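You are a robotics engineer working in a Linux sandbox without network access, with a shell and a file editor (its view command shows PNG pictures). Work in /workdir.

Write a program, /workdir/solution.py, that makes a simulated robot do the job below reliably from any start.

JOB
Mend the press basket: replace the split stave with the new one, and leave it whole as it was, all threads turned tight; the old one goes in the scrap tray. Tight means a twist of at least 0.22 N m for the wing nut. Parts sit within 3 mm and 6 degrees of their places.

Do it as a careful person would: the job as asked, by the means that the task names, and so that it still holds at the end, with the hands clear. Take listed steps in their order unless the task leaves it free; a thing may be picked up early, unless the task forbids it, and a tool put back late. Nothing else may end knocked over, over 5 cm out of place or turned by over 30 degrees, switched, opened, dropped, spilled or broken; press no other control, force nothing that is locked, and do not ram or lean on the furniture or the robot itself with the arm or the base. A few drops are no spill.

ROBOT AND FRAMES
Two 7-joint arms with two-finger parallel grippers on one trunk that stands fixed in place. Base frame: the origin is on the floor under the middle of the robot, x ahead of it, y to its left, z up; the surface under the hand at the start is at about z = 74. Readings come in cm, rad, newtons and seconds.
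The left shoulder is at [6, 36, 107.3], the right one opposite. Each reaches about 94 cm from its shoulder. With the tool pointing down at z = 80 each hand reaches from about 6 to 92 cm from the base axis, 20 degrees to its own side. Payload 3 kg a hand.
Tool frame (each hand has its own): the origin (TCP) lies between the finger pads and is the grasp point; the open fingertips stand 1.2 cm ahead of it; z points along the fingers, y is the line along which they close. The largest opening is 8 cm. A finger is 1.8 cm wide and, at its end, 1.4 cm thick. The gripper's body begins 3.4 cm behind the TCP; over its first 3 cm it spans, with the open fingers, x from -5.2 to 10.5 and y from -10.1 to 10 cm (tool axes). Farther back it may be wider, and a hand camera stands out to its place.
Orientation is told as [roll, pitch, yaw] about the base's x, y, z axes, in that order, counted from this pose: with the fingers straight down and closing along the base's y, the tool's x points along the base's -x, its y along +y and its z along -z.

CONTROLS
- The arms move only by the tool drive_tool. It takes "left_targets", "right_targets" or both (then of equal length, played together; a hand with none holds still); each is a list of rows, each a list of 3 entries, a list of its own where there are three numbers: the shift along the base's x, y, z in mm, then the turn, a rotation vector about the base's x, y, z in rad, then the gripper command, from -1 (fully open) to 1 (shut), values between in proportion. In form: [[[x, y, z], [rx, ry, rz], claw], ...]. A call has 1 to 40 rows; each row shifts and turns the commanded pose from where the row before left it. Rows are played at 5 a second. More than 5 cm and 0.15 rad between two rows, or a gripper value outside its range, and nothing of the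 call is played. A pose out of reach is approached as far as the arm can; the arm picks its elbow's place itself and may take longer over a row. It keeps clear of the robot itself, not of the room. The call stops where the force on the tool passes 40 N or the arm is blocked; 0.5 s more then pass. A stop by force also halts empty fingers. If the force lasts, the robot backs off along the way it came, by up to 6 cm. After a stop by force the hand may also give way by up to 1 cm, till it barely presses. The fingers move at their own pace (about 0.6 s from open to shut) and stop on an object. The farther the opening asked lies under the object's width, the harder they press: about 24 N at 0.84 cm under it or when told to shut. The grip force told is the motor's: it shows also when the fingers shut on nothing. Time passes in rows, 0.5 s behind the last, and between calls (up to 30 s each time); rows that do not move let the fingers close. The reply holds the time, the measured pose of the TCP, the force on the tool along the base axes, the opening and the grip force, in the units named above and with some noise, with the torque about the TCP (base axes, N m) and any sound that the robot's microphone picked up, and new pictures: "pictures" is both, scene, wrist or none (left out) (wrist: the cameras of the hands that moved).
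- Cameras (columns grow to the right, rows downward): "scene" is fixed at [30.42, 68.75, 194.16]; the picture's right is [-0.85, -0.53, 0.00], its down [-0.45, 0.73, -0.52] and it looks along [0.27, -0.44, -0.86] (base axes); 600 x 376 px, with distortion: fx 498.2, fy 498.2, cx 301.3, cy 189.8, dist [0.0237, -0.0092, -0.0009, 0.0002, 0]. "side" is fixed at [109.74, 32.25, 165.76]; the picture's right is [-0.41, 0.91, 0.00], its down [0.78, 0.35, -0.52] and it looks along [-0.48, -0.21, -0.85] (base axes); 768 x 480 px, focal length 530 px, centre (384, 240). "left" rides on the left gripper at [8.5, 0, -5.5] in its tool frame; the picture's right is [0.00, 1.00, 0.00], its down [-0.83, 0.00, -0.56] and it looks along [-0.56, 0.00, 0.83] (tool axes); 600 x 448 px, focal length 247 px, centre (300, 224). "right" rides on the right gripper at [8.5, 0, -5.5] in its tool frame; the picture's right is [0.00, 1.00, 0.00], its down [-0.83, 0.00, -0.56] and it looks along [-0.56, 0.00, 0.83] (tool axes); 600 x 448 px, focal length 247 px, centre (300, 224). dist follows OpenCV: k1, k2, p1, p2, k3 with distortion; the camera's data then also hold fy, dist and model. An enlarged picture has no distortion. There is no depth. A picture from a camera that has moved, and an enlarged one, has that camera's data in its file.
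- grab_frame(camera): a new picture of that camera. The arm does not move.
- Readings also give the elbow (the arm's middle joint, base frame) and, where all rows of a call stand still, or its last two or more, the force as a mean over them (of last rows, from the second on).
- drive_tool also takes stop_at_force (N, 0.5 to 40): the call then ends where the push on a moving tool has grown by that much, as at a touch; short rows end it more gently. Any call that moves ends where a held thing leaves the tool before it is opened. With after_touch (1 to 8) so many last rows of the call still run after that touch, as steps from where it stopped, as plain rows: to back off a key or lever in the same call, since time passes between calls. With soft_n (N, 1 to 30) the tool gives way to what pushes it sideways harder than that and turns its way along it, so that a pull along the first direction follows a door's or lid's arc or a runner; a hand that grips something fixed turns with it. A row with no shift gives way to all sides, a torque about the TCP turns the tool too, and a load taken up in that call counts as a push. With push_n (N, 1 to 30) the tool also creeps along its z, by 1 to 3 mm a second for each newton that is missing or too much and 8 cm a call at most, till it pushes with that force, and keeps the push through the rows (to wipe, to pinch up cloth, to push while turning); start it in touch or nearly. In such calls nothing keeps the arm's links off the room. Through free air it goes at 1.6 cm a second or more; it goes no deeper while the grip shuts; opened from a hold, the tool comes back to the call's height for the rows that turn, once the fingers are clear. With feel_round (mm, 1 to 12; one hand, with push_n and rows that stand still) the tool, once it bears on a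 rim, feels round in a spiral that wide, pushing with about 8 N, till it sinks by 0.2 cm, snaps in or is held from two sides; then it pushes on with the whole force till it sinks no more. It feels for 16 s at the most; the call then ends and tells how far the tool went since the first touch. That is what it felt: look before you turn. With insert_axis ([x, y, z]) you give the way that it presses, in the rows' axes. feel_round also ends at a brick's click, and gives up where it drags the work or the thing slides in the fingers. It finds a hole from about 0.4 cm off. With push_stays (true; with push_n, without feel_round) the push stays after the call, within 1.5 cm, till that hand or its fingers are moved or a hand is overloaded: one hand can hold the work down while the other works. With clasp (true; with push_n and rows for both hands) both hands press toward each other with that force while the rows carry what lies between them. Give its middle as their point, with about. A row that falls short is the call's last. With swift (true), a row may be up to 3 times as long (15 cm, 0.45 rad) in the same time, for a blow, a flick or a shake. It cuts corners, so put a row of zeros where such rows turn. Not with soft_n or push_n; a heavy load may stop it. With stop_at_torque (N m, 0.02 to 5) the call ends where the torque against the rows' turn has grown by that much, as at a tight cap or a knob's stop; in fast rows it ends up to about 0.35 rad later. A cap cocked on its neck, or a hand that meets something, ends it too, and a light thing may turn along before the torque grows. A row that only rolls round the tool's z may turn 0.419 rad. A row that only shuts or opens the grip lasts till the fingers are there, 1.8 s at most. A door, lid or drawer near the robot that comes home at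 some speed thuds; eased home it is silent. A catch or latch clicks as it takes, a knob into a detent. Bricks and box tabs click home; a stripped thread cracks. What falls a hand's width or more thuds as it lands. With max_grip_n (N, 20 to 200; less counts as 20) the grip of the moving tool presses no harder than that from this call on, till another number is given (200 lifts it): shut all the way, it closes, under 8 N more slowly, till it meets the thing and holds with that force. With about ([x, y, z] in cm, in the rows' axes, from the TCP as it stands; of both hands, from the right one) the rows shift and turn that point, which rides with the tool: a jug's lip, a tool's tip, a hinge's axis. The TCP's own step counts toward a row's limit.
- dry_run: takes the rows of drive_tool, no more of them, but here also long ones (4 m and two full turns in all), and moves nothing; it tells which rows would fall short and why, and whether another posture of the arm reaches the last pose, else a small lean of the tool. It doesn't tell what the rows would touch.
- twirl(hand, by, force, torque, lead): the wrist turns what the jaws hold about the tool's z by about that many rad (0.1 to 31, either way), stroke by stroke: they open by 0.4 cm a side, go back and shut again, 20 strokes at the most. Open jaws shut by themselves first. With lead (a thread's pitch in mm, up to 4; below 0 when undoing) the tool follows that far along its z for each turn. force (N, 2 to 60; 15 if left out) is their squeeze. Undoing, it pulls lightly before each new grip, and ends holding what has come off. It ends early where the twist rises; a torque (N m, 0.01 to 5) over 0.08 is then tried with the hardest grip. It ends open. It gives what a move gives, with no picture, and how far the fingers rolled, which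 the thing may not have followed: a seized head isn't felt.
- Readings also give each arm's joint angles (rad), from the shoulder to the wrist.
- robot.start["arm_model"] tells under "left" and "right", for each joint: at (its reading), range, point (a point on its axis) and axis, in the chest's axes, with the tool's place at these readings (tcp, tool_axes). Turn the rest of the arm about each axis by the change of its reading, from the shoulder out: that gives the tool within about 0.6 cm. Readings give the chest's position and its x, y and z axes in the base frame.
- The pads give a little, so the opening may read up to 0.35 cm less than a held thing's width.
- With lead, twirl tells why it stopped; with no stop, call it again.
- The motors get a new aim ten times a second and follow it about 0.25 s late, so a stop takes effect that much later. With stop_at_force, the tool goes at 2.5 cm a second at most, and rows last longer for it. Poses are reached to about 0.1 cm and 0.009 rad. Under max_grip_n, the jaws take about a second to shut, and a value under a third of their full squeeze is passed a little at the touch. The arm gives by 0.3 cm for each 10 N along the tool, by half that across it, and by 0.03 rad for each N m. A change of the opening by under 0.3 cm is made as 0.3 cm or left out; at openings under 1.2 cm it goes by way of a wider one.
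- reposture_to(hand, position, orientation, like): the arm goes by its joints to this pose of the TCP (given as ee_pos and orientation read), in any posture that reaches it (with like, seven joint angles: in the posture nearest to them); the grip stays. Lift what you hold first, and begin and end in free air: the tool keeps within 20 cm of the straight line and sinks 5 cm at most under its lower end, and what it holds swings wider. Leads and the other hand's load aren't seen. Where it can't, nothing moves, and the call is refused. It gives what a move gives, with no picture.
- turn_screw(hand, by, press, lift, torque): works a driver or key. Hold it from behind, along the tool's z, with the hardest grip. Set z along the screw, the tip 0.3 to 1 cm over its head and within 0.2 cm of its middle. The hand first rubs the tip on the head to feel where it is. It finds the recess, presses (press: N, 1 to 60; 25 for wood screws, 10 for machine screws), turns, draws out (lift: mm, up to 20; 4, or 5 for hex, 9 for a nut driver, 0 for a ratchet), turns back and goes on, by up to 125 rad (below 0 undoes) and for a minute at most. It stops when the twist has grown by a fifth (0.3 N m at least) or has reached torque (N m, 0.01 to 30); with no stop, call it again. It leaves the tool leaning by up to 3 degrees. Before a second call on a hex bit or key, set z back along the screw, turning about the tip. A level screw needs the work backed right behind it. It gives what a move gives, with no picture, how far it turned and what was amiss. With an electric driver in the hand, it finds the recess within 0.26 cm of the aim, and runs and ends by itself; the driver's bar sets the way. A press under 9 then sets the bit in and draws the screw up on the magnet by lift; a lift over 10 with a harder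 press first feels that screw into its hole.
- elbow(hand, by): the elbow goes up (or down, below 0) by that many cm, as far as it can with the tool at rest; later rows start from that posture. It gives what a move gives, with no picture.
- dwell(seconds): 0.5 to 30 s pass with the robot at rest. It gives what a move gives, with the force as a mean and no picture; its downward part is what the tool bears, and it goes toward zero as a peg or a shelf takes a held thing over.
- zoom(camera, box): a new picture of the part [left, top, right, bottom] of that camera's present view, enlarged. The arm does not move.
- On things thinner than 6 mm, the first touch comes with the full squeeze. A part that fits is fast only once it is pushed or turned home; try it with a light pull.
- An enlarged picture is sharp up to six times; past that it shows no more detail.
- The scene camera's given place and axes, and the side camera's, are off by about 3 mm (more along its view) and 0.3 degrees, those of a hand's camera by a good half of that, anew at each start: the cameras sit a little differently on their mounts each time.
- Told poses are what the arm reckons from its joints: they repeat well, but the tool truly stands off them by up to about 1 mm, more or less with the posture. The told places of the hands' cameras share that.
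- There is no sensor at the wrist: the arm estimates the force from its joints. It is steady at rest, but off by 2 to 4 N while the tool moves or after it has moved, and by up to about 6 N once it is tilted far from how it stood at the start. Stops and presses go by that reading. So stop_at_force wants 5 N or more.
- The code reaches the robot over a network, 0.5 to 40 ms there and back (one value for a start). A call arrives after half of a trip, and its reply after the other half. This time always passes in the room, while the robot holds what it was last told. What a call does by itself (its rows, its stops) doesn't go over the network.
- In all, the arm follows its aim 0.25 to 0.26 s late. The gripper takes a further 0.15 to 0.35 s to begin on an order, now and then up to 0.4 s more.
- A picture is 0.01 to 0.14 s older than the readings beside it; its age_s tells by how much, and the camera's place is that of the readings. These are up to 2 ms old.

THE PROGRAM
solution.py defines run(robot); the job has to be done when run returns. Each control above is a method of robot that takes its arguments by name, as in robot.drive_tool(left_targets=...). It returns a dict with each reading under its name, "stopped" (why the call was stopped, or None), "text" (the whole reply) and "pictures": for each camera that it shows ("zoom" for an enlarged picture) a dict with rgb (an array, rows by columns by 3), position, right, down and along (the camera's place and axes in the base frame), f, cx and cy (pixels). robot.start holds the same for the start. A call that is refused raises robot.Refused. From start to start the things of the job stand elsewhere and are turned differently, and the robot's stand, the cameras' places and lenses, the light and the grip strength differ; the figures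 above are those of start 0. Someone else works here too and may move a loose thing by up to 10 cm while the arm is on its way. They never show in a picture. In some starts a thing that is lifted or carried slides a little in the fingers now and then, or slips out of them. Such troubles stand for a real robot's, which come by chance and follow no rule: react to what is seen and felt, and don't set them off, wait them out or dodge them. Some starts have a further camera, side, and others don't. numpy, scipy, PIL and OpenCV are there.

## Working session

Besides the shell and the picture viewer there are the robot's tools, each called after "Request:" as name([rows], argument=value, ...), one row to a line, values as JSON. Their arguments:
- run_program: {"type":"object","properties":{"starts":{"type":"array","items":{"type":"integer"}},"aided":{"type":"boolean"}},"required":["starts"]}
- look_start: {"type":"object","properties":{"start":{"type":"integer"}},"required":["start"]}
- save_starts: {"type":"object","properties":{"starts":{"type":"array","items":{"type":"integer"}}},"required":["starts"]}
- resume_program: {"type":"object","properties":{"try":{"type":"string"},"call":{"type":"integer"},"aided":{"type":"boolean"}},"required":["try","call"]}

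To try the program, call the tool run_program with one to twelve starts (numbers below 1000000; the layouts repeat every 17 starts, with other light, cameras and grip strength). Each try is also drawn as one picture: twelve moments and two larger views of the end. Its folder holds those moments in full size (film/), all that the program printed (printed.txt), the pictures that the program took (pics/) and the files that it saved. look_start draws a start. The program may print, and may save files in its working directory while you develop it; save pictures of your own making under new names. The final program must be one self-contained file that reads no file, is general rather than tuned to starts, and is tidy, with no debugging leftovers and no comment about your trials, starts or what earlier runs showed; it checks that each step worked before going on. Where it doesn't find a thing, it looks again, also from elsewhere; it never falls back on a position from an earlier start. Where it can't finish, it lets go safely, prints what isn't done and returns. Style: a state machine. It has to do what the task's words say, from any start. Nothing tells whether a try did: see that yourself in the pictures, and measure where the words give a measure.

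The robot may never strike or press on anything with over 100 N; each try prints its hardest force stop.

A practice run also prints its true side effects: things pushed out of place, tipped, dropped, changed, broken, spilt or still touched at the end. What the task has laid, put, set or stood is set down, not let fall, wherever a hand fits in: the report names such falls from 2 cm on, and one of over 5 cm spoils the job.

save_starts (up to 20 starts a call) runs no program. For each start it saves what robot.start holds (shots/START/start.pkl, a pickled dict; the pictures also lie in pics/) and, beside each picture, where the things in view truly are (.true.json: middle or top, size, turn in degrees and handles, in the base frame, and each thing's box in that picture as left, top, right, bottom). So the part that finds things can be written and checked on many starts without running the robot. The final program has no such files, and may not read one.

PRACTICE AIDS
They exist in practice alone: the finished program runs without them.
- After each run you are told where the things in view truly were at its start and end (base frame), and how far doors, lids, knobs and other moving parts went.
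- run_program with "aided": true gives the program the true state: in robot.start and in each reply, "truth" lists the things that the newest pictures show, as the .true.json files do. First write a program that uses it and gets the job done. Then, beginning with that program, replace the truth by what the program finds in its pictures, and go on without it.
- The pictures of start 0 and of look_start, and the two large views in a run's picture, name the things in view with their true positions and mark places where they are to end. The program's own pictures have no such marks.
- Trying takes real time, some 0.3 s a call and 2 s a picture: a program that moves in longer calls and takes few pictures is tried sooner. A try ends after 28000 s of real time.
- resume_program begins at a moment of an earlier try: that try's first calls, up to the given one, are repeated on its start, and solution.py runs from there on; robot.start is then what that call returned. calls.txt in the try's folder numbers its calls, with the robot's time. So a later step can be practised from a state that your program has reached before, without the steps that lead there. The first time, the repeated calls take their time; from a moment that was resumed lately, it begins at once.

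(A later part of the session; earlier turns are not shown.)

```bash
cd /workdir && cat src/35*.py src/40*.py src/50*.py
```

```text
# --------------------------------------------------------------------------------------
# Pictures. Colours are told by log(r/g), log(g/b) and log(g), each against the table's.
# --------------------------------------------------------------------------------------
def sample(image, pixels):
    grid = np.asarray(pixels - 0.5, np.float32)
    return cv2.remap(image, grid[..., 0], grid[..., 1], cv2.INTER_LINEAR, borderMode=cv2.BORDER_REPLICATE)


def ramp(value, zero, one):
    return np.clip((value - zero) / (one - zero), 0, 1).astype(np.float32)


def tone_of(image):
    r, g, b = cv2.split(np.log(image + 4))
    return cv2.merge([r - g, g - b, g])


COLOURS = {
    "": lambda rg, gb, light: np.ones_like(light),
    "red": lambda rg, gb, light: ramp(rg - gb, 0.25, 0.5),
    "brass": lambda rg, gb, light: ramp(gb, 0.4, 0.65),
    "wood": lambda rg, gb, light: ramp(gb - 0.5 * rg, 0.07, 0.15) * ramp(gb, 0.75, 0.5),
    "weathered": lambda rg, gb, light: ramp(abs(rg + gb + 0.05), 0.2, 0.13) * ramp(abs(rg - gb), 0.2, 0.12),
    "grey": lambda rg, gb, light: ramp(rg + gb, -0.18, -0.3),
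    "white": lambda rg, gb, light: ramp(rg + gb, -0.15, -0.28) * ramp(light, 0.45, 0.8),
    "table": lambda rg, gb, light: ramp(abs(rg - gb), 0.11, 0.07) * ramp(abs(rg + gb), 0.25, 0.15),
}


class View:
    def __init__(self, picture, mount=np.zeros(6), table_tone=np.zeros(3), blockers=()):
        axes = np.stack([picture["right"], picture["down"], picture["along"]], 1)
        self.told_eye = Pose(picture["position"], Rotation.from_matrix(axes).as_matrix())
        self.eye = self.told_eye.nudged(mount)
        self.focal = float(picture["f"])
        self.centre = np.array([picture["cx"], picture["cy"]], float)
        self.image = cv2.GaussianBlur(picture["rgb"].astype(np.float32), (0, 0), 0.7)
        self.size = np.array(self.image.shape[1::-1])
        self.table_tone = table_tone
        self.blockers = list(blockers)
        self.maps = {}
        self.changed = np.float32(1)

    def project(self, points, eye=None):
        seen = (eye or self.eye).inverse()(points)
        return self.centre + self.focal * seen[..., :2] / np.maximum(seen[..., 2:], 0.5)

    def shows(self, points, eye=None, margin=0):
        pixel = self.project(points, eye)
        ahead = (eye or self.eye).inverse()(points)[..., 2] > 1
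        return ahead & np.all((pixel > margin) & (pixel < self.size - margin), -1)

    def colour(self, name):
        """How well each pixel fits the named colour, from 0 to 1."""
        if name not in self.maps:
            self.maps[name] = COLOURS[name](*cv2.split(tone_of(self.image) - np.float32(self.table_tone)))
        return self.maps[name] if name == "table" else self.maps[name] * self.changed

    def rays(self, step):
        """Directions through a grid of pixels, in the camera's frame."""
        pixels = np.stack(np.meshgrid(*(np.arange(step / 2, size, step) for size in self.size)), -1)
        return np.dstack([(pixels - self.centre) / self.focal, np.ones(pixels.shape[:2])])

    def compare_with(self, earlier):
        """From now on only what differs from an earlier view from the same place has a colour."""
        pixels = earlier.project(self.told_eye(50 * self.rays(1)), earlier.told_eye)
        change = cv2.GaussianBlur(tone_of(self.image) - sample(tone_of(earlier.image), pixels), (0, 0), 1.2)
        rg, gb, light = cv2.split(change - np.median(change, (0, 1)))
        self.changed = ramp(np.hypot((rg + gb) / 0.08, light / 0.14), 0.5, 1.0)

    @cached_property
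    def unblocked(self):
        """A coarse mask of the pixels that the blockers leave free."""
        far = self.eye(100 * self.rays(4))
        hidden = np.zeros(far.shape[:2], bool)
        for blocker in self.blockers:
            hidden |= blocker.hides(far.reshape(-1, 3), self.eye.p).reshape(hidden.shape)
        return cv2.erode(np.float32(~hidden), np.ones((3, 3)))

    def spread(self, image, grid):
        """The image's values at a grid of points, and which of these points the view shows."""
        pixels = self.project(grid)
        return sample(image, pixels), self.shows(grid) & (sample(self.unblocked, pixels / 4) > 0.9)


def level_grid(centre, half, cell, z):
    steps = np.arange(-half, half + 1) * cell
    x, y = np.meshgrid(centre[0] + steps, centre[1] + steps, indexing="ij")
    return np.stack([x, y, np.full_like(x, z)], -1)


def colour_from_above(views, colour, grid, combine):
    """The fit to a colour at each point of the grid, combined over the views that show it."""
    values, shown = map(np.array, zip(*(view.spread(view.colour(colour), grid) for view in views)))
    return combine(np.ma.masked_array(values, ~shown), 0).filled(0).astype(np.float32)


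def surround_of(points, gap, count=36):
    """Evenly spread points at this gap outside the footprint of the points."""
    corners = points[ConvexHull(points[:, :2]).vertices, :2]
    grown = (corners[:, None] + circle(gap, 0, 12)[:, :2]).reshape(-1, 2)
    path = grown[ConvexHull(grown).vertices]
    path = np.vstack([path, path[:1]])
    run = np.concatenate([[0], np.cumsum(np.linalg.norm(np.diff(path, axis=0), axis=1))])
    at = np.linspace(0, run[-1], count, endpoint=False)
    return np.column_stack([np.interp(at, run, path[:, 0]), np.interp(at, run, path[:, 1]),
                            np.full(count, points[:, 2].min())])


def scan(views, shape, centre, radius, count=3):
    """The places round centre, on its level, where the shape's colours fit best: (score, pose) pairs."""
    surround = surround_of(shape.edges.point, 1.0)
    extent = np.linalg.norm(surround[:, :2], axis=1).max()
    cell = min(0.6, extent / 10)
    half, pad = math.ceil(radius / cell), math.ceil(extent / cell) + 1
    size = 2 * half + 1
    layers = {}

    def mean_fit(points, colour, yaw, combine):
        total = np.zeros((size, size), np.float32)
        for i, j, k in np.rint(points @ turn(yaw * Z).T / cell).astype(int):
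            if (colour, k, combine) not in layers:
                grid = level_grid(centre, half + pad, cell, centre[2] + k * cell)
                layers[colour, k, combine] = colour_from_above(views, colour, grid, combine)
            total += layers[colour, k, combine][pad + i:pad + i + size, pad + j:pad + j + size]
        return total / len(points)

    groups = {colour: shape.filling.point[shape.filling.colour == colour]
              for colour in np.unique(shape.filling.colour) if colour}
    groups = {colour: np.random.default_rng(0).permutation(points)[:80] for colour, points in groups.items()}
    lowest = min(groups, key=lambda colour: groups[colour][:, 2].min())
    yaws = np.arange(0, PI if shape.contains(shape.filling.point * [-1, -1, 1]).all() else 2 * PI, 1.6 * cell / extent)
    best, best_yaw = np.full((size, size), -1, np.float32), np.zeros((size, size))
    for yaw in yaws:
        fits = {colour: mean_fit(points, colour, yaw, np.mean) for colour, points in groups.items()}
        score = np.maximum(fits[lowest] - mean_fit(surround, lowest, yaw, np.min), 0)
        score *= (0.5 + 0.5 * np.mean(list(fits.values()), 0)) * (0.25 + 0.75 * mean_fit(surround, "table", yaw, np.max))
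        best_yaw[score > best] = yaw
        best = np.maximum(best, score)
    grid, found = level_grid(centre, half, cell, centre[2]), []
    for _ in range(count):
        peak = np.unravel_index(best.argmax(), best.shape)
        found.append((float(best[peak]), upright(grid[peak], best_yaw[peak])))
        best[np.linalg.norm(grid - grid[peak], axis=2) < 0.6 * extent] = -1
    return found


# --------------------------------------------------------------------------------------
# Fitting a shape's edges to pictures
# --------------------------------------------------------------------------------------
Fit = namedtuple("Fit", "pose support count mount")
Trace = namedtuple("Trace", "point normal target strength")
UPRIGHT = (1.0, 1.0, 0.0, 0.0, 0.0, 0.3)
FREE = (1.0, 1.0, 1.0, 0.3, 0.3, 0.3)


def visible_edges(view, eye, shape, pose, blockers):
    """Edge points of the shape that the view shows, with their normals in the picture."""
    edges = shape.edges
    local_eye = pose.inverse()(eye.p)
    sight = local_eye - edges.point
    sight /= np.linalg.norm(sight, axis=1)[:, None]
    a, b = (sight * edges.face_a).sum(1), (sight * edges.face_b).sum(1)
    outline = a * b < 0
    index = np.flatnonzero(outline | (edges.sharp & (np.minimum(a, b) > 0.12)))
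    world = pose(edges.point[index])
    index = index[view.shows(world, eye, margin=3)]
    index = index[~shape.hides(edges.point[index], local_eye)]
    for blocker in blockers:
        index = index[~blocker.hides(pose(edges.point[index]), eye.p)]
    point = edges.point[index]
    pixel = view.project(pose(point), eye)
    tangent = view.project(pose(point + 0.05 * edges.along[index]), eye) - pixel
    tangent /= np.linalg.norm(tangent, axis=1)[:, None] + 1e-9
    normal = tangent[:, ::-1] * [1, -1]
    outward = view.project(pose(point + 0.05 * (edges.face_a + edges.face_b)[index]), eye) - pixel
    normal *= np.where((normal * outward).sum(1) < 0, -1, 1)[:, None]
    return point, pixel, normal, outline[index], edges.colour[index]


def trace_edges(view, eye, shape, pose, blockers, reach):
    """For each visible edge point, the picture's best few edges within reach (px) across it."""
    point, pixel, normal, outline, colours = visible_edges(view, eye, shape, pose, blockers)
    if len(point) < 3:
        return None
    steps = np.arange(-reach - 4, reach + 5)
    line = pixel[:, None] + steps[None, :, None] * normal[:, None]
    tangent = normal[:, None, ::-1] * [1, -1]
    profile = np.mean([sample(view.image, line + s * tangent) for s in (-2, 0, 2)], 0)
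    slope = np.linalg.norm(profile[:, 2:] - profile[:, :-2], axis=2) / (profile[:, 1:-1].mean(2) + 40)
    before, here, after = slope[:, 2:-4], slope[:, 3:-3], slope[:, 4:-2]
    strength = np.where((here >= before) & (here > after), here ** 2 / (here ** 2 + 0.08 ** 2), 0)
    member = np.zeros(line.shape[:2])
    for colour in np.unique(colours):
        member[colours == colour] = sample(view.colour(colour), line[colours == colour])
    inner, outer = member[:, 1:-7], member[:, 7:-1]
    strength *= 0.1 + 0.9 * np.where(outline[:, None], inner, np.maximum(inner, outer))
    offset = steps[4:-4] + np.clip(0.5 * (before - after) / np.minimum(before - 2 * here + after, -1e-6), -0.5, 0.5)
    best = np.argsort(-strength, axis=1)[:, :4]
    target = (pixel * normal).sum(1)[:, None] + np.take_along_axis(offset, best, 1)
    return Trace(point, normal, target, np.take_along_axis(strength, best, 1))


def linearise(view, eye, pose, trace, width):
    """Misses (px), their weights, and how they change with the pose and the camera's mount."""
    seen = eye.inverse()(pose(trace.point))
    miss = trace.target - (view.project(pose(trace.point), eye) * trace.normal).sum(1)[:, None]
    weight = trace.strength * np.exp(-0.5 * (miss / width) ** 2)
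    total = weight.sum(1)
    gradient = np.column_stack([trace.normal, -(trace.normal * seen[:, :2]).sum(1) / seen[:, 2]])
    gradient *= view.focal / seen[:, 2:]
    local = gradient @ eye.R.T @ pose.R
    jacobian = np.hstack([local, np.cross(trace.point, local), -gradient, -np.cross(seen, gradient)])
    return (weight * miss).sum(1) / (total + 1e-9), total / (total + 0.15), jacobian, weight.max(1)


def fit_shape(views, shape, pose, slack=UPRIGHT, reach=0.5, blockers=(), mount_slack=(0,) * 6):
    """Moves the pose until the shape's edges lie on the pictures' edges.

    slack tells how far (cm, rad) the pose may move along and about its own axes, mount_slack the
    same for the camera on the hand; reach (cm) is how far off the edges may be at first.
    """
    slack = np.array(list(slack) + list(mount_slack), float)
    moved = np.zeros(12)
    matches = np.zeros(0)
    for share in (1.0, 0.4, 0.15):
        traces = []
        for view in views:
            eye = view.eye.nudged(moved[6:])
            pixels = int(np.clip(share * reach * view.focal / length(pose.p - eye.p), 3, 60))
            trace = trace_edges(view, eye, shape, pose, list(blockers) + view.blockers, pixels)
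            if trace:
                traces.append((view, trace, pixels))
        if not traces:
            return Fit(pose, 0.0, 0, np.zeros(6))
        for narrowing in (0.6, 0.6, 0.45, 0.33, 0.25, 0.2):
            matrix, vector = np.eye(12), -moved / np.where(slack > 0, slack, 1)
            matches = []
            for view, trace, pixels in traces:
                width = max(0.9, narrowing * pixels)
                miss, weight, jacobian, match = linearise(view, view.eye.nudged(moved[6:]), pose, trace, width)
                jacobian = jacobian * slack
                weight = weight * 0.3 / width ** 2
                matrix += jacobian.T @ (jacobian * weight[:, None])
                vector += jacobian.T @ (weight * miss)
                matches.append(match)
            step = np.linalg.solve(matrix, vector) * slack
            pose = pose.nudged(step[:6])
            moved += step
    matches = np.concatenate(matches)
    return Fit(pose, float(np.minimum(matches / 0.5, 1).mean()), len(matches), moved[6:])


def fit_about(frame, views, shape, pose, slack, reach, blockers=()):
    """Like fit_shape, with the slack along and about the axes of another frame."""
    offset = frame.inverse() * pose
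    fit = fit_shape(views, shape.placed(offset), frame, slack, reach, blockers)
    return fit._replace(pose=fit.pose * offset)


def merit(fit):
    return fit.support * min(1, fit.count / 20)


def best_fit(views, shape, poses, slack=UPRIGHT, reach=0.5, blockers=()):
    """Fits from each of the poses, and refines the one that the pictures bear out best."""
    best = max((fit_shape(views, shape, pose, slack, reach, blockers) for pose in poses), key=merit)
    return fit_shape(views, shape, best.pose, slack, reach / 2, blockers)


def turned_copies(pose, count=5):
    return [pose * upright((0, 0, 0), k * PI / count) for k in range(count)]


def fit_standing(views, shape, centre, radius, slack):
    """The best fit of an upright shape anywhere round centre."""
    fits = [Fit(Pose(), 0.0, 0, None)]
    for score, place in scan(views, shape, centre, radius):
        if score > 0.08:
            rough = fit_shape(views, shape, place, slack, 1.0).pose
            fits.append(best_fit(views, shape, turned_copies(rough), slack, 1.0))
    return max(fits, key=merit)


def likely_poses(views, shape, rotations, centre, radius):
    """Poses round centre, on its level, in which the shape's colours fit: (score, pose) pairs."""
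    rests = [shape.resting(rotation) for rotation in rotations]
    return [(score, place * rest) for rest in rests
            for score, place in scan(views, shape.placed(rest), centre, radius, 2) if score > 0.06]


def fit_any_way(views, shape, poses, blockers):
    """The best fit of a shape that may lie in any way, starting from these poses."""
    middle = shape.edges.point.mean(0)

    def refit(pose, reach):
        return fit_about(Pose(pose(middle)), views, shape, pose, FREE, reach, blockers)

    best = max((refit(pose, 1.0) for pose in poses), key=merit)
    best = max((refit(pose, 0.8) for pose in turned_copies(best.pose, 10)), key=merit)
    return refit(best.pose, 0.4)


# --------------------------------------------------------------------------------------
# Arms
# --------------------------------------------------------------------------------------
PLAY_IN_HAND = (0.3, 0.15, 0.3, 0.05, 0.15, 0.05)  # along and about the tool's axes
PECKS = [(0, 0), (0.14, 0), (-0.14, 0), (0, 0.14), (0, -0.14), (0.28, 0), (-0.28, 0)]


class Trouble(Exception):
    """A step did not work out."""


class Link:
    """The robot, with its newest readings."""

    def __init__(self, robot):
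        self.robot = robot
        self.readings = robot.start

    def call(self, control, **arguments):
        try:
            reply = getattr(self.robot, control)(**arguments)
        except self.robot.Refused as refusal:
            raise Trouble(f"{control} was refused: {refusal}") from refusal
        if "left_ee_pos" in reply:
            self.readings = reply
        return reply


class Arm:
    """One hand with its camera. Moves are collected as rows and then played."""
    UPPER_ARM, FOREARM, WRIST_HEIGHT, WRIST_OFFSET = 32.7, 39.2, 20.7, 8.8
    CAMERA = Pose((8.5, 0, -5.5), np.array([[0, -0.827, -0.562], [1, 0, 0], [0, -0.562, 0.827]]))
    FOCAL, PICTURE = 247.0, np.array([600, 448])

    def __init__(self, link, side):
        self.link, self.side = link, side
        start = link.robot.start
        model = start["arm_model"][side]
        self.shoulder = np.array(start["chest position"]) + np.array(model["point"][1]) @ np.array(start["chest axes"])
        self.roll_middle = -np.mean(model["range"][6]) * np.sign(np.dot(model["axis"][6], model["tool_axes"][2]))
        self.goal = self.pose
        self.claw = -1.0
        self.rows = []
        self.load = None          # the part in the fingers
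        self.hold = None          # its pose in the tool's frame
        self.grip = None          # the way it was taken, with the width that the jaws found
        self.mount = np.zeros(6)  # how the camera sits, against its told place
        self.calibrated = False
        self.table_tone = np.zeros(3)

    # Readings and reach
    def read(self, name):
        return self.link.readings[f"{self.side}_{name}"]

    @property
    def pose(self):
        return Pose(self.read("ee_pos"), Rotation.from_euler("xyz", self.read("orientation")).as_matrix() @ TOOL_DOWN)

    @property
    def twist(self):
        return float(self.read("torque")[2])

    @property
    def width(self):
        return float(self.read("grip_width"))

    def heading(self, point):
        return bearing(point - self.shoulder)

    def wrist(self, pose):
        """Where the wrist would be at this pose, from the shoulder."""
        axis = pose.R[:, 2]
        span = pose.p - self.WRIST_HEIGHT * axis - self.shoulder
        return span - self.WRIST_OFFSET * unit(span - (span @ axis) * axis)

    def spare_reach(self, pose):
        """How many cm the arm has left when the tool is at this pose."""
        return self.UPPER_ARM + self.FOREARM - length(self.wrist(pose))

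    def wrist_turn(self, pose):
        """About how far the last joint would stand from the middle of its range, anticlockwise."""
        span = length(self.wrist(pose))
        along = unit(self.wrist(pose))
        cosine = min(1, (self.FOREARM ** 2 + span ** 2 - self.UPPER_ARM ** 2) / (2 * self.FOREARM * span))
        forearm = cosine * along - math.sqrt(1 - cosine ** 2) * unit(Z - along[2] * along)
        return wrap(-math.atan2(forearm @ pose.R[:, 1], -forearm @ pose.R[:, 0]) - self.roll_middle)

    def ease(self, pose):
        """The least of the margins, in about cm, that the arm has at this pose."""
        return min(self.spare_reach(pose) - 0.5, length(self.wrist(pose)) - 26,
                   8 * (2.6 - abs(self.wrist_turn(pose))), 20 * (1.15 - slant(pose)))

    def facing(self, point, yaw, wrist_turn=0.0):
        """Fingers down at the point, with this yaw or its opposite, whichever suits the wrist."""
        poses = [Pose(point, pointing(yaw + half)) for half in (0, PI)]
        return min(poses, key=lambda pose: abs(self.wrist_turn(pose) - wrist_turn))

    def drawn_in(self, pose):
        """The pose, brought nearer if it would all but stretch the arm."""
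        while self.spare_reach(pose) < 3:
            pose = pose.shifted(-flat(self.heading(pose.p)))
        return pose

    # Rows
    def step(self, shift=(0, 0, 0), rotation=(0, 0, 0), pace=4.0, turn_pace=0.14):
        shift, rotation = np.array(shift, float), np.array(rotation, float)
        count = max(1, math.ceil(max(length(shift) / pace, length(rotation) / turn_pace) - 1e-9))
        self.rows += [[(10 * shift / count).tolist(), (rotation / count).tolist(), self.claw]] * count
        self.goal = Pose(self.goal.p + shift, turn(rotation) @ self.goal.R)
        return self

    def roll(self, angle, turn_pace=0.4):
        """Turns about the tool's axis, anticlockwise as seen from the wrist."""
        return self.step(rotation=-angle * self.goal.R[:, 2], turn_pace=turn_pace)

    def rest(self, rows=1):
        for _ in range(rows):
            self.step()
        return self

    def jaws(self, width):
        self.claw = float(np.clip(1 - width / 4, -1, 1))
        return self.rest()

    def move(self, pose, pace=4.0):
        """A straight line to the pose, turning the way round that the wrist allows."""
        start = self.goal
        swing = self.wrist_turn(pose) - self.wrist_turn(start) + wrap(self.heading(pose.p) - self.heading(start.p))
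        x, y, z, w = Rotation.from_matrix(pose.R @ start.R.T).as_quat()
        swing += wrap(2 * math.atan2(z, w) - swing)
        lean = turn_vector(turn(-swing * Z) @ pose.R @ start.R.T)
        count = math.ceil(max(length(pose.p - start.p) / pace, math.hypot(swing, length(lean)) / 0.135) - 1e-4)
        for share in np.linspace(0, 1, count + 1)[1:]:
            R = turn(share * swing * Z) @ turn(share * lean) @ start.R
            self.step((pose.p - start.p) / count, turn_vector(R @ self.goal.R.T), 4.9, 0.149)
        return self

    def play(self, **stops):
        """Plays the collected rows; tells whether one of the stops cut them short."""
        rows, self.rows = self.rows, []
        stopped = None
        while rows and not stopped:
            stopped = self.link.call("drive_tool", **{f"{self.side}_targets": rows[:40]}, **stops)["stopped"]
            rows = rows[40:]
        miss = self.goal.inverse() * self.pose
        short = length(miss.p) > 0.8 or length(turn_vector(miss.R)) > 0.08
        if stopped or short:
            self.goal = self.pose
        slipped = "left the tool" in (stopped or "")
        if self.load and (slipped or self.width < self.grip.width - 0.7):
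            raise Trouble(f"the {self.part_with(astray=True).name} slipped out of the fingers")
        if stopped and (slipped or not stops):
            raise Trouble(f"the {self.side} arm was {stopped}")
        if short and not stopped:
            raise Trouble(f"the {self.side} arm fell short of its pose")
        return bool(stopped)

    # Skills
    def travel(self, pose, height, by=()):
        """Goes up to the height, across by way of the given poses, and down to the pose."""
        if self.spare_reach(pose) < 0:
            raise Trouble(f"a pose is out of the {self.side} arm's reach")
        if length((pose.p - self.goal.p)[:2]) > 2.5 or max(slant(pose), slant(self.goal)) > 0.2:
            for stop in (self.goal, *by, pose):
                self.move(Pose(at_height(stop.p, max(stop.p[2], height)), stop.R))
        self.move(pose).rest().play()
        self.goal = self.pose

    def look(self, point=None, span=None):
        """A view from the hand; enlarged, if asked, to about span cm round the point."""
        tool = self.pose
        share = 1.0
        if span:
            seen = (tool * self.CAMERA).inverse()(point)
            share = float(np.clip(span * self.FOCAL / seen[2] / self.PICTURE[1], 1 / 6, 1))
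        if share > 0.9:
            reply = self.link.call("grab_frame", camera=self.side)
        else:
            half = share * self.PICTURE / 2
            middle = np.clip(self.PICTURE / 2 + self.FOCAL * seen[:2] / seen[2], half, self.PICTURE - half)
            reply = self.link.call("zoom", camera=self.side, box=[round(v) for v in (*(middle - half), *(middle + half))])
        blockers = [finger_shape(self.width).placed(tool)]
        if self.load:
            blockers.append(self.load.shape.placed(tool * self.hold))
        return View(next(iter(reply["pictures"].values())), self.mount, self.table_tone, blockers)

    def pinch(self, pose, width, what, opening=None):
        """Comes down on the pose with open jaws, and shuts them on something this wide."""
        up = rising(pose)
        self.jaws(opening or opening_for(width)).move(pose.shifted(up * ((self.goal.p - pose.p) @ up))).play()
        if self.move(pose, pace=0.5).play(stop_at_force=9):
            raise Trouble(f"the fingers met something on the way to the {what}")
        self.jaws(0).rest().play()
        if abs(self.width - width) > 0.45:
            raise Trouble(f"the fingers did not shut properly on the {what}")

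    def carry(self, part, grip):
        self.load, self.hold, self.grip = part, self.pose.inverse() * part.pose, grip._replace(width=self.width)

    def part_with(self, astray=False):
        """Notes that the load is out of the fingers, and where it was last."""
        part, self.load = self.load, None
        part.pose, part.astray = self.pose * self.hold, astray
        return part

    def check_hold(self):
        """Measures how the load sits in the fingers; tells whether it could."""
        part, tool = self.load, self.pose
        view = self.look((tool * self.hold)(part.middle), part.span)
        view.blockers = view.blockers[:1]

        def refit(slide, reach):
            return fit_about(tool, [view], part.shape, tool.nudged(slide) * self.hold, PLAY_IN_HAND, reach)

        fit = refit(np.zeros(6), 0.5)
        if fit.support < 0.7:
            slides = [(x, 0, z, 0, swing, 0) for x in (0, -0.5, 0.5) for z in (0, 0.6) for swing in (0, -0.2, 0.2)]
            fit = max([fit] + [refit(slide, 0.6) for slide in slides], key=merit)
        if merit(fit) < 0.35:
            return False
        self.hold = tool.inverse() * fit.pose
        return True

    def tool_for(self, pose):
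        """The tool's pose that puts the load at this pose."""
        return pose * self.hold.inverse()

    def place_for(self, pose):
        """This pose for the load or, if that is awkward, the same turned by half a turn."""
        return max((pose, pose * HALF_TURN), key=lambda place: min(self.ease(self.tool_for(place)), 2))

    def lower(self, pose, force=6, beyond=0.7):
        """Lowers the load to the pose until it bears; gives how much higher than that it stopped."""
        goal = self.tool_for(pose)
        self.move(Pose(at_height(goal.p, self.goal.p[2]), goal.R)).play()
        touched = self.goal.p[2] > goal.p[2] + 1.2 and self.move(goal.shifted(0.8 * Z), 0.5).play(stop_at_force=force + 2)
        touched = touched or self.move(goal.shifted(-beyond * Z), 0.2).play(stop_at_force=force)
        return self.pose.p[2] - goal.p[2] if touched else -beyond

    def insert(self, pose):
        """Lowers the load into a snug place, trying round it if it lands on the rim; tells whether it went in."""
        for x, y in PECKS:
            if abs(self.lower(pose.shifted(self.goal.R @ (x, y, 0)))) < 0.35:
                return True
            self.step(0.5 * Z).play()
        return False

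    def release(self, rise=4.5):
        """Opens the jaws a little and draws them up."""
        if self.load:
            self.part_with()
        self.jaws(min(8.0, self.width + 1.6)).rest().step(rise * rising(self.goal), pace=1.5).play()
```

```bash
cd /workdir && cat src/60*.py src/65*.py src/70*.py
```

```text
# --------------------------------------------------------------------------------------
# The bench: what is known to be where, and how to find it
# --------------------------------------------------------------------------------------
TOLD_LEVEL = 74.0
CLEAR = 16.5  # the TCP's height over the table at which the fingers pass over everything
ROUND_BASKET = 12.5  # the radius at which small things are carried round the basket, not over it
ON_TABLE = (1.0, 1.0, 0.08, 0.0, 0.0, 0.3)
Room = namedtuple("Room", "grid to_edge to_clutter in_clutter")


class Part:
    def __init__(self, name, shape, grips=(), rests=(), falls=(), body=None):
        self.name, self.shape, self.body = name, shape, body
        self.grips, self.falls = grips, falls
        self.rests = [(cost, shape.resting(rotation)) for cost, rotation in rests]
        self.pose = None
        self.astray = False  # it is not known to stand upright at its pose
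        self.misses = 0      # failed attempts in a row to pick it up
        low, high = shape.edges.point.min(0), shape.edges.point.max(0)
        self.middle = (low + high) / 2
        self.radius = float(np.linalg.norm(shape.edges.point[:, :2], axis=1).max())
        self.span = length(high - low) + 2.5
        self.tall = high[2] > 5

    @property
    def centre(self):
        return self.pose(self.middle)

    def solid(self):
        return (self.body or self.shape).placed(self.pose)


class Bench:
    def __init__(self, robot):
        link = Link(robot)
        self.arms = [Arm(link, "left"), Arm(link, "right")]
        self.arm = None
        self.level = TOLD_LEVEL
        self.basket = Part("basket", PAN)
        self.tray = Part("scrap tray", TRAY, body=TRAY_WALLS)
        self.holder = Part("new stave", STAVE + HOLDER, body=HOLDER)
        self.hoop = Part("hoop", HOOP, HOOP_GRIPS, HOOP_RESTS, HOOP_FALLS)
        self.nuts = [Part("wing nut", NUT, NUT_GRIPS, NUT_RESTS, NUT_FALLS) for _ in RODS_AT]
        self.staves = [Part("stave", STAVE) for _ in SLOTS]
        self.old = Part("split stave", OLD_STAVE, STAVE_GRIPS, OLD_RESTS, STAVE_FALLS)
        self.new = Part("new stave", STAVE, STAVE_GRIPS, NEW_RESTS, STAVE_FALLS)
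        self.mounted = {}  # the parts on the basket, with their poses in its frame
        self.first_survey = None
        self.room = None
        self.mount(self.hoop, HOOP_ON_BASKET)
        for rod, nut in enumerate(self.nuts):
            self.mount(nut, on_rod(rod, NUT_SEAT))
        for stave, slot in zip(self.staves, SLOTS):
            self.mount(stave, slot)

    def mount(self, part, pose):
        self.mounted[part] = pose
        self.basket.shape = self.basket_without()

    def unmount(self, part):
        del self.mounted[part]
        self.basket.shape = self.basket_without()

    def basket_without(self, *left_out):
        return sum((part.shape.placed(pose) for part, pose in self.mounted.items() if part not in left_out), PAN)

    def things(self, but=None):
        """The parts that are on the table by themselves."""
        parts = (self.basket, self.tray, self.holder, self.hoop, *self.nuts, self.old, self.new)
        return [part for part in parts if part.pose and part not in self.mounted and part is not but]

    # Hands
    def take_hand(self, *points):
        """Puts the hand to work that reaches these points best."""
        def ease(arm):
            spare = min(arm.spare_reach(Pose(point, TOOL_DOWN)) for point in points)
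            return min(spare, 4) + 0.5 * (arm is self.arm)
        return self.put_to_work(max(self.arms, key=ease))

    def put_to_work(self, arm):
        if arm is not self.arm:
            for other in self.arms:
                if other is not arm:
                    self.withdraw(other)
            self.arm = arm
        if not arm.calibrated:
            self.calibrate()
        return arm

    def withdraw(self, arm):
        aside = (36, math.copysign(45, arm.shoulder[1]), self.level + 38)
        arm.travel(Pose(aside, pointing(0)), self.level + CLEAR + 8)

    def way_round(self, start, end):
        """Poses on a way that leaves and enters the basket radially, and passes it on the robot's side."""
        centre = at_height(self.basket.pose.p, 0)
        ends = [at_height(pose.p, 0) - centre for pose in (start, end)]
        first, last = (bearing(offset) % (2 * PI) for offset in ends)
        if abs(first - last) < 0.15:
            return []
        way = [offset * max(1, ROUND_BASKET / length(offset)) for offset in ends]
        if np.linalg.norm(np.linspace(*way, 30), axis=1).min() < ROUND_BASKET - 1:
            way[1:1] = [ROUND_BASKET * flat(a) for a in np.linspace(first, last, 2 + int(abs(first - last) / 0.6))]
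        return [Pose(centre + point, end.R if i else start.R) for i, point in enumerate(way)]

    def go(self, pose):
        arm = self.arm
        height = self.level + CLEAR + 6 * math.sin(max(slant(pose), slant(arm.goal)))
        if arm.load and not arm.grip.usual:
            height += arm.load.span - 5
        arm.travel(pose, height, self.way_round(arm.goal, pose) if arm.load not in (None, self.hoop) else ())

    # Things that stand
    def survey_views(self, ahead):
        """One view of the whole table from each hand."""
        views = {}
        for arm in sorted(self.arms, key=lambda arm: arm is not self.arm):
            vantage = Pose((ahead, math.copysign(24, arm.shoulder[1]), TOLD_LEVEL + 42), pointing(0, 0.1))
            arm.jaws(8).travel(vantage, self.level + CLEAR + 8)
            view = views[arm] = arm.look()
            tones, shown = view.spread(tone_of(view.image), level_grid((68, 10), 45, 1.0, self.level)[33:58])
            view.table_tone = arm.table_tone = np.median(tones[shown], 0)
        self.arm = None
        return [views[arm] for arm in self.arms]

    def pick_out(self, part, views, centre, radius, slack=ON_TABLE):
        """Looks for a standing part round centre in the views; tells whether it is there."""
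        fit = fit_standing(views, part.shape, centre, radius, slack)
        if fit.support < 0.5:
            return False
        turned_round = part.pose and abs(wrap(fit.pose.yaw - part.pose.yaw)) > PI / 2
        part.pose = fit.pose * HALF_TURN if turned_round else fit.pose
        return True

    def search_standing(self, part):
        """Looks for the basket or the tray, which is not where it was, from above and from both sides."""
        arm, last = self.arm, part.pose.p
        views = []
        for aside in (0, 14, -14):
            heading = arm.heading(last)
            above = last + aside * flat(heading + PI / 2) - 8 * flat(heading)
            self.go(arm.drawn_in(Pose(at_height(above, self.level + 34), pointing(heading))))
            views.append(arm.look())
            if self.pick_out(part, views[-2:], last, 18 + 8 * len(views)):
                return
        raise Trouble(f"the {part.name} is not to be seen")

    def sight(self, part, vantage):
        """Measures the basket or the tray from vantage(its pose), following it if it has moved; gives the view."""
        for _ in range(4):
            self.go(vantage(part.pose))
            view = self.arm.look(part.centre, part.span)
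            fit = fit_shape([view], part.shape, part.pose, ON_TABLE, 0.8)
            if fit.support < 0.45:
                self.search_standing(part)
                continue
            change = part.pose.inverse() * fit.pose
            part.pose = fit_shape([view], part.shape, fit.pose, ON_TABLE, 0.3).pose
            if length(change.p) < 1.0 and abs(change.yaw) < 0.2:
                return view
        raise Trouble(f"the {part.name} could not be measured")

    def overview(self, place):
        return self.arm.drawn_in(Pose(at_height(place.p, self.level + 21), pointing(self.arm.heading(place.p))))

    def turned_views(self, point, span):
        """Two more views of the point, with the hand turned to either side."""
        arm, views = self.arm, []
        for angle in np.array([-1.3, 2.3]) * (1 if arm.roll_middle < 0 else -1):
            arm.roll(angle).rest(2).play()
            views.append(arm.look(point, span))
        return views

    def calibrate(self):
        """Finds how the camera sits on the working hand, and the table's level, from three views of the basket."""
        arm, basket = self.arm, self.basket
        views = [self.sight(basket, self.overview)] + self.turned_views(basket.centre, basket.span)
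        fit = fit_shape(views, basket.shape, basket.pose, (1.0, 1.0, 0.2, 0, 0, 0.1), 0.6,
                        mount_slack=(0.2, 0.2, 0.2, 0.004, 0.004, 0.004))
        if fit.support < 0.5:
            raise Trouble("the views of the basket do not agree")
        for part in self.things(but=basket):
            part.pose = part.pose.shifted((fit.pose.p[2] - self.level) * Z)
        basket.pose, self.level, arm.mount, arm.calibrated = fit.pose, fit.pose.p[2], fit.mount, True

    def measure_on_basket(self, part, view, tries, slack, reach=0.5):
        """Fits a mounted part by itself, starting from poses in the basket's frame."""
        basket = self.basket.pose
        others = [self.basket_without(part).placed(basket)]
        fit = best_fit([view], part.shape, [basket * pose for pose in tries], slack, reach, others)
        part.pose = fit.pose
        return fit._replace(pose=basket.inverse() * fit.pose)

    def measure_stave(self, stave, view):
        """How well the view shows a stave in its pocket, and how far its top leans from its place."""
        slot = self.mounted[stave]
        tries = [slot.nudged((0, 0, 0, lean, 0, 0)) for lean in (0, -0.11, 0.11)]
        fit = self.measure_on_basket(stave, view, tries, (0.03, 0.03, 0.03, 0.05, 0.02, 0.02))
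        return fit.support, length(fit.pose(STAVE_LENGTH * Z) - slot(STAVE_LENGTH * Z))

    # Things that have fallen or have been moved
    def leads(self, part, views, centre, radius):
        """Poses round centre in which the views may show a loose part; the likeliest come first."""
        alike = [other.shape.placed(self.basket.pose * pose) for other, pose in self.mounted.items() if other.shape is part.shape]
        alike += [other.solid() for other in self.things(but=part) if other.shape is part.shape]
        for view in views:
            view.blockers += alike
        found = likely_poses(views, part.shape, part.falls, at_height(centre, self.level), radius)
        if length((centre - self.basket.pose.p)[:2]) < radius + PAN_RADIUS:
            found += likely_poses(views, part.shape, part.falls[:2], self.basket.pose(NUT_SEAT * Z), PAN_RADIUS)
        return [pose for score, pose in sorted(found, key=lambda lead: -lead[0])]

    def inspect(self, part, centre, radius, tries):
        """Looks at a spot from three sides; tells whether the loose part is there."""
        arm = self.take_hand(at_height(centre, self.level + 21))
        self.go(self.overview(Pose(centre)))
        span = part.span + 2 * radius
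        views = [arm.look(centre, span)] + self.turned_views(centre, span)
        tries = tries + self.leads(part, views, centre, radius)[:8]
        fit = fit_any_way(views, part.shape, tries, [other.solid() for other in self.things(but=part)])
        sunk = self.level - fit.pose(part.shape.edges.point)[:, 2].min()
        if merit(fit) < 0.5 or sunk > 0.5:
            return False
        part.pose = fit.pose.shifted(sunk * Z) if sunk > -0.3 else fit.pose
        return True

    def search_loose(self, part):
        """Finds a loose part, however it lies, by what has changed on the table since the start."""
        last = part.pose
        ahead, earlier = self.first_survey
        views = self.survey_views(ahead)
        for view, before in zip(views, earlier):
            view.compare_with(before)
        leads = self.leads(part, views, last.p, 45 if part.misses else 28)
        spots = []
        while leads and len(spots) < 3:
            centre = leads[0](part.middle)
            near = [pose for pose in leads if length((pose(part.middle) - centre)[:2]) < 5]
            leads = [pose for pose in leads if pose not in near]
            spots.append((centre, 5, near[:6]))
        straight_down = [last.shifted(-fall * Z) for fall in np.arange(0, last.p[2] - self.level + 1, 1.5)]
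        spots.insert(1, (at_height(last(part.middle), self.level + 5), 12, straight_down))
        if not any(self.inspect(part, *spot) for spot in spots):
            raise Trouble(f"the {part.name} is not to be seen")
        if part.tall:  # A stave's foot is its lower end or, when it lies, the end it toppled over.
            foot, top = (end[2] * 3 + length((end - last.p)[:2]) for end in part.pose([0 * Z, STAVE_LENGTH * Z]))
            part.pose = part.pose * END_OVER_END if top < foot else part.pose

    # Room on the table
    def map_table(self, views):
        """Notes how far each spot of the table is from its edge and from the things that are no part of the job."""
        grid = level_grid((62, 0), 85, 1.0, self.level)
        bare = cv2.blur(colour_from_above(views, "table", grid, np.max), (3, 3)) > 0.55
        labels, _ = ndimage.label(ndimage.binary_opening(bare, iterations=2))
        bare = labels == 1 + np.bincount(labels.ravel(), minlength=2)[1:].argmax()
        if not bare.any():
            raise Trouble("the table is not to be seen")
        top = cv2.fillConvexPoly(np.zeros(bare.shape, np.uint8), cv2.convexHull(cv2.findNonZero(np.uint8(bare))), 1) > 0
        for part in self.things():
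            bare |= np.linalg.norm((grid - part.pose.p)[..., :2], axis=2) < part.radius + 3
        clutter = ndimage.binary_opening(top & ~bare, np.ones((3, 3)))
        self.room = Room(grid, *map(ndimage.distance_transform_edt, (top, ~clutter, clutter)))

    def free_spot(self, part):
        """A spot near the basket with room for the part and for the hand that sets it down."""
        grid, to_edge, to_clutter, _ = self.room

        def distance(point):
            return np.linalg.norm((grid - point)[..., :2], axis=2)

        radius = part.span / 2 - 1.2
        from_shoulder = distance(self.arm.shoulder)
        margins = [to_edge - radius - 8, to_clutter - radius - 12, from_shoulder - 32, 72 - from_shoulder]
        margins += [distance(other.centre) - other.radius - radius - (12 if other.tall else 6) for other in self.things(but=part)]
        margin = np.minimum(np.min(margins, 0), 0)
        score = 20 * margin - distance(self.basket.pose.p) - 0.3 * distance(self.arm.pose.p)
        best = np.unravel_index(np.argmax(score), margin.shape)
        if margin[best] < -5:
            raise Trouble(f"there is no room on the table for the {part.name}")
        return at_height(grid[best], self.level)

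    def clearance(self, arm, tool, opening, solids):
        """How far the hand at this pose stays from the table, the clutter and the solids."""
        hand = hand_shape(round(opening, 1)).placed(tool)
        points, wrist = hand.edges.point, arm.shoulder + arm.wrist(tool)
        cells = np.clip(np.rint(points - self.room.grid[0, 0])[:, :2].astype(int), 0, len(self.room.grid) - 1)
        gaps = [(points[:, 2] - self.level - 2 * self.room.in_clutter[tuple(cells.T)]).min(), wrist[2] - self.level - 8]
        for solid in solids:
            if min(gaps) > 0 and np.linalg.norm(solid.edges.point - tool.p, axis=1).min() < 28:
                gaps += [solid.distance(points).min(), hand.distance(solid.edges.point).min(), solid.distance(wrist) - 7]
        return min(gaps)


# --------------------------------------------------------------------------------------
# Picking up and setting down, with the grip chosen to suit how a part lies
# --------------------------------------------------------------------------------------
def floor_gap(tool):
    return tool(hand_shape(5.0).edges.point)[:, 2].min()


class Handler(Bench):
    def reachable(self, arm, tool, opening, solids):
        """Whether the hand can come down to this pose and leave it again."""
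        return all(self.clearance(arm, tool.shifted(up * rising(tool)), opening, solids) > 0.08 for up in (0, 2.5, 5, 9))

    def choose_grip(self, part, places):
        """The best (arm, grip) for the part as it lies, and if it can be, for bringing it to one of the places."""
        options = []
        noise = np.random.default_rng(part.misses)
        for rank, grip in enumerate(part.grips):
            for lift in (0,) if grip.usual else (0, 0.35, 0.7, 1.05):
                tool = (part.pose * grip.tool).shifted(lift * Z)
                if slant(tool) > 0.9 or floor_gap(tool) < self.level + 0.08:
                    continue
                in_part = part.pose.inverse() * tool
                cost = slant(tool) ** 2 + lift / 2 + 0.02 * min(rank, 12) + noise.random() * min(part.misses, 2)
                if not grip.usual:
                    ends = [(rest_cost, rest * in_part) for rest_cost, rest in part.rests]
                    cost += 3 + min([rest_cost + slant(end) ** 2 for rest_cost, end in ends
                                     if slant(end) < 1.1 and floor_gap(end) > 0.08], default=20)
                for arm in self.arms:
                    ease = min(arm.ease(tool), arm.ease(tool.shifted(CLEAR * Z)))
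                    onward = max((arm.ease(place * in_part) for place in places), default=4)
                    if ease > 0:
                        effort = 0.2 * (4 - min(ease, max(onward, 0), 4)) + 2 * (onward < 0) + 0.3 * (arm is not self.arm)
                        options.append((cost + effort + 0.05 * abs(arm.wrist_turn(tool)), arm, grip._replace(tool=in_part)))
        solids = [thing.solid() for thing in self.things()]
        for _, arm, grip in sorted(options, key=lambda option: option[0]):
            if self.reachable(arm, part.pose * grip.tool, opening_for(grip.width), solids):
                return arm, grip
        raise Trouble(f"no hand can get at the {part.name}")

    def approach(self, part, places):
        """Brings the hand that suits best over the part; gives the grip."""
        arm, grip = self.choose_grip(part, places)
        self.put_to_work(arm)
        tool = part.pose * grip.tool
        self.go(tool.shifted((3 + part.span / 5) * rising(tool)))
        return grip

    def still_there(self, part):
        """Measures a part that should stand upright under the hand; tells whether it does."""
        view = self.arm.look(part.centre, part.span)
        blockers = [other.solid() for other in self.things(but=part)]
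        fit = fit_shape([view], part.shape, part.pose, (1.0, 1.0, 0.08, 0.02, 0.02, 0.3), 0.8, blockers)
        if merit(fit) < 0.55 or fit.pose.tilt > 0.12:
            return False
        part.pose = fit_shape([view], part.shape, fit.pose, (0.5, 0.5, 0.05, 0.01, 0.01, 0.2), 0.3, blockers).pose
        return True

    def take(self, part, grip):
        """Grips the part where it is and eases it up."""
        arm, tool, seat = self.arm, part.pose * grip.tool, self.mounted.get(part)
        arm.pinch(tool, grip.width, part.name)
        arm.carry(part, grip)
        if seat:
            self.unmount(part)
        if arm.step(2.6 * rising(tool), pace=0.4).play(stop_at_force=12):
            arm.move(tool, 0.4).play(stop_at_force=8)
            arm.part_with(astray=not seat)
            if seat:
                self.mount(part, seat)
            raise Trouble(f"the {part.name} sticks")

    def pick_up(self, part, places=()):
        """Picks up a loose part, wherever it has got to."""
        try:
            if not part.astray:
                grip = self.approach(part, places)
                part.astray = not self.still_there(part)
            if part.astray:
                self.search_loose(part)
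                grip = self.approach(part, places)
            self.take(part, grip)
        except Trouble:
            part.misses += 1
            raise
        part.misses = 0
        self.arm.step(2 * Z, pace=2).rest().play()
        self.arm.check_hold()

    def choose_place(self, frame, rests, yaws):
        """The best pose in which the hand can set its load down at the frame's origin, or None."""
        arm, options = self.arm, []
        for cost, rest in rests:
            for yaw in yaws:
                place = frame * upright((0, 0, 0), yaw) * rest
                tool = arm.tool_for(place)
                ease = min(arm.ease(tool), arm.ease(tool.shifted(CLEAR * Z)))
                if ease > 0 and floor_gap(tool) > frame.p[2] + 0.05:
                    top_away = place.R[:, 2] @ flat(arm.heading(place.p))
                    swing = abs(arm.wrist_turn(tool) - arm.wrist_turn(arm.goal))
                    options.append((cost + slant(tool) ** 2 + 0.1 * (swing - min(ease, 8)) + 0.4 * top_away, place))
        solids = [thing.solid() for thing in self.things(but=arm.load)]
        return next((place for _, place in sorted(options, key=lambda option: option[0])
                     if self.reachable(arm, arm.tool_for(place), arm.width + 1.6, solids)), None)

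    def set_down(self, place):
        arm, part = self.arm, self.arm.load
        self.go(arm.tool_for(place).shifted(4 * Z))
        arm.check_hold()
        if abs(arm.lower(place)) > 0.6:
            raise Trouble(f"the {part.name} did not come down where it should")
        arm.release()
        if part.tall and place.R[2, 2] < -0.5:
            part.pose = part.pose * END_OVER_END
        part.astray = part.pose.tilt > 0.6
        if not part.astray:
            part.pose = upright(at_height(part.pose.p, self.level), part.pose.yaw)

    def park(self):
        """Sets the load down on a free spot of the table, upright if the grip allows."""
        part = self.arm.load
        place = self.choose_place(Pose(self.free_spot(part)), part.rests, np.arange(24) * STEP)
        if not place:
            raise Trouble(f"there is no way to set the {part.name} down")
        self.set_down(place)

    def holds(self, part):
        return self.arm is not None and self.arm.load is part

    def put_aside(self, part):
        """Leaves the part on a free spot of the table."""
        if not self.holds(part):
            self.pick_up(part)
        self.park()

    def fetch(self, part, place):
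        """Gets the part into a hand that holds it the usual way and can bring it to the place."""
        places = [place, place * HALF_TURN]
        for _ in range(5):
            if not self.holds(part):
                self.pick_up(part, places)
            arm = self.arm
            if arm.grip.usual and arm.ease(arm.tool_for(arm.place_for(place))) > -0.4:
                return arm
            self.park()
        raise Trouble(f"the {part.name} could not be taken the right way")


# --------------------------------------------------------------------------------------
# Laying a stave down: its foot is stood on the tray, and it then tips over between the pads
# --------------------------------------------------------------------------------------
TIPPING = [(0.7, 0.7), (0.85, 0.7), (1.0, 0.6), (1.15, 0.5), (1.3, 0.4), (1.45, 0.3)]  # stave's lean, tool's pitch
FINGER_TIPS = rectangle(0.9, 3.2, 0.0)


def tipping_path(hold, middle, yaw):
    """Tool poses that leave the held stave lying with its middle at this point, its top toward yaw."""
    if hold.R[0, 0] > 0:
        hold = hold * HALF_TURN
    lean_in_hand = math.atan2(-hold.R[0, 2], -hold.R[2, 2])
    first = max(TIPPING[0][0], lean_in_hand)
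    stages = [(first, first - lean_in_hand)] + [(a, b) for a, b in TIPPING if a > first and a - b > lean_in_hand]
    pivot = middle - (STAVE_LENGTH / 2 - 0.3) * flat(yaw)
    path = []
    for lean, pitch in stages:
        corners = (Pose(R=pointing(yaw, lean - lean_in_hand)) * hold)(STAVE_CORNERS)
        foot = corners[STAVE_CORNERS[:, 2] < 1]
        low = foot[foot[:, 2] < foot[:, 2].min() + 0.3].mean(0)
        path.append(Pose(pivot - at_height(low, corners[:, 2].min()), pointing(yaw, pitch)))
    return path


def plan_laying(bench, arm, hold):
    """The way of laying the stave in the tray that leaves the most margin: (margin, path, its end pose)."""
    tray, level = bench.tray.pose, bench.level
    to_tray = tray.inverse()
    posts = [(bench.basket.pose.p, PAN_RADIUS, ROD_TOP), (bench.new.centre, 3.0, 11.0)]
    hand = hand_shape(3.0).edges.point[::3]
    plans = []
    for yaw in tray.yaw + np.arange(24) * STEP:
        for offset in ((x, y, TRAY_FLOOR) for x in (0, -1.5, 1.5) for y in (0, -1.5, 1.5)):
            middle = tray(offset)
            path = tipping_path(hold, middle, yaw)
            lying = upright(middle, yaw) * OLD_STAVE.resting(PI / 2 * Y)
            footprint = np.vstack([lying(STAVE_CORNERS), path[-1](FINGER_TIPS)])
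            inside = (TRAY_HALF - 0.7 - abs(to_tray(footprint))[:, :2]).min()
            body = np.vstack([pose(hand) for pose in (path[0], path[-1])])
            clear = min(np.maximum(np.linalg.norm((body - at)[:, :2], axis=1) - radius, body[:, 2] - level - height).min()
                        for at, radius, height in posts)
            ease = min(arm.ease(pose) for pose in (path[0], path[-1], path[0].shifted(12 * Z)))
            margins = [2 * inside, clear - 1.5, ease]
            plans.append((min(margins) + 0.05 * np.minimum(margins, 6).sum(), path, lying))
    return max(plans, key=lambda plan: plan[0])
```

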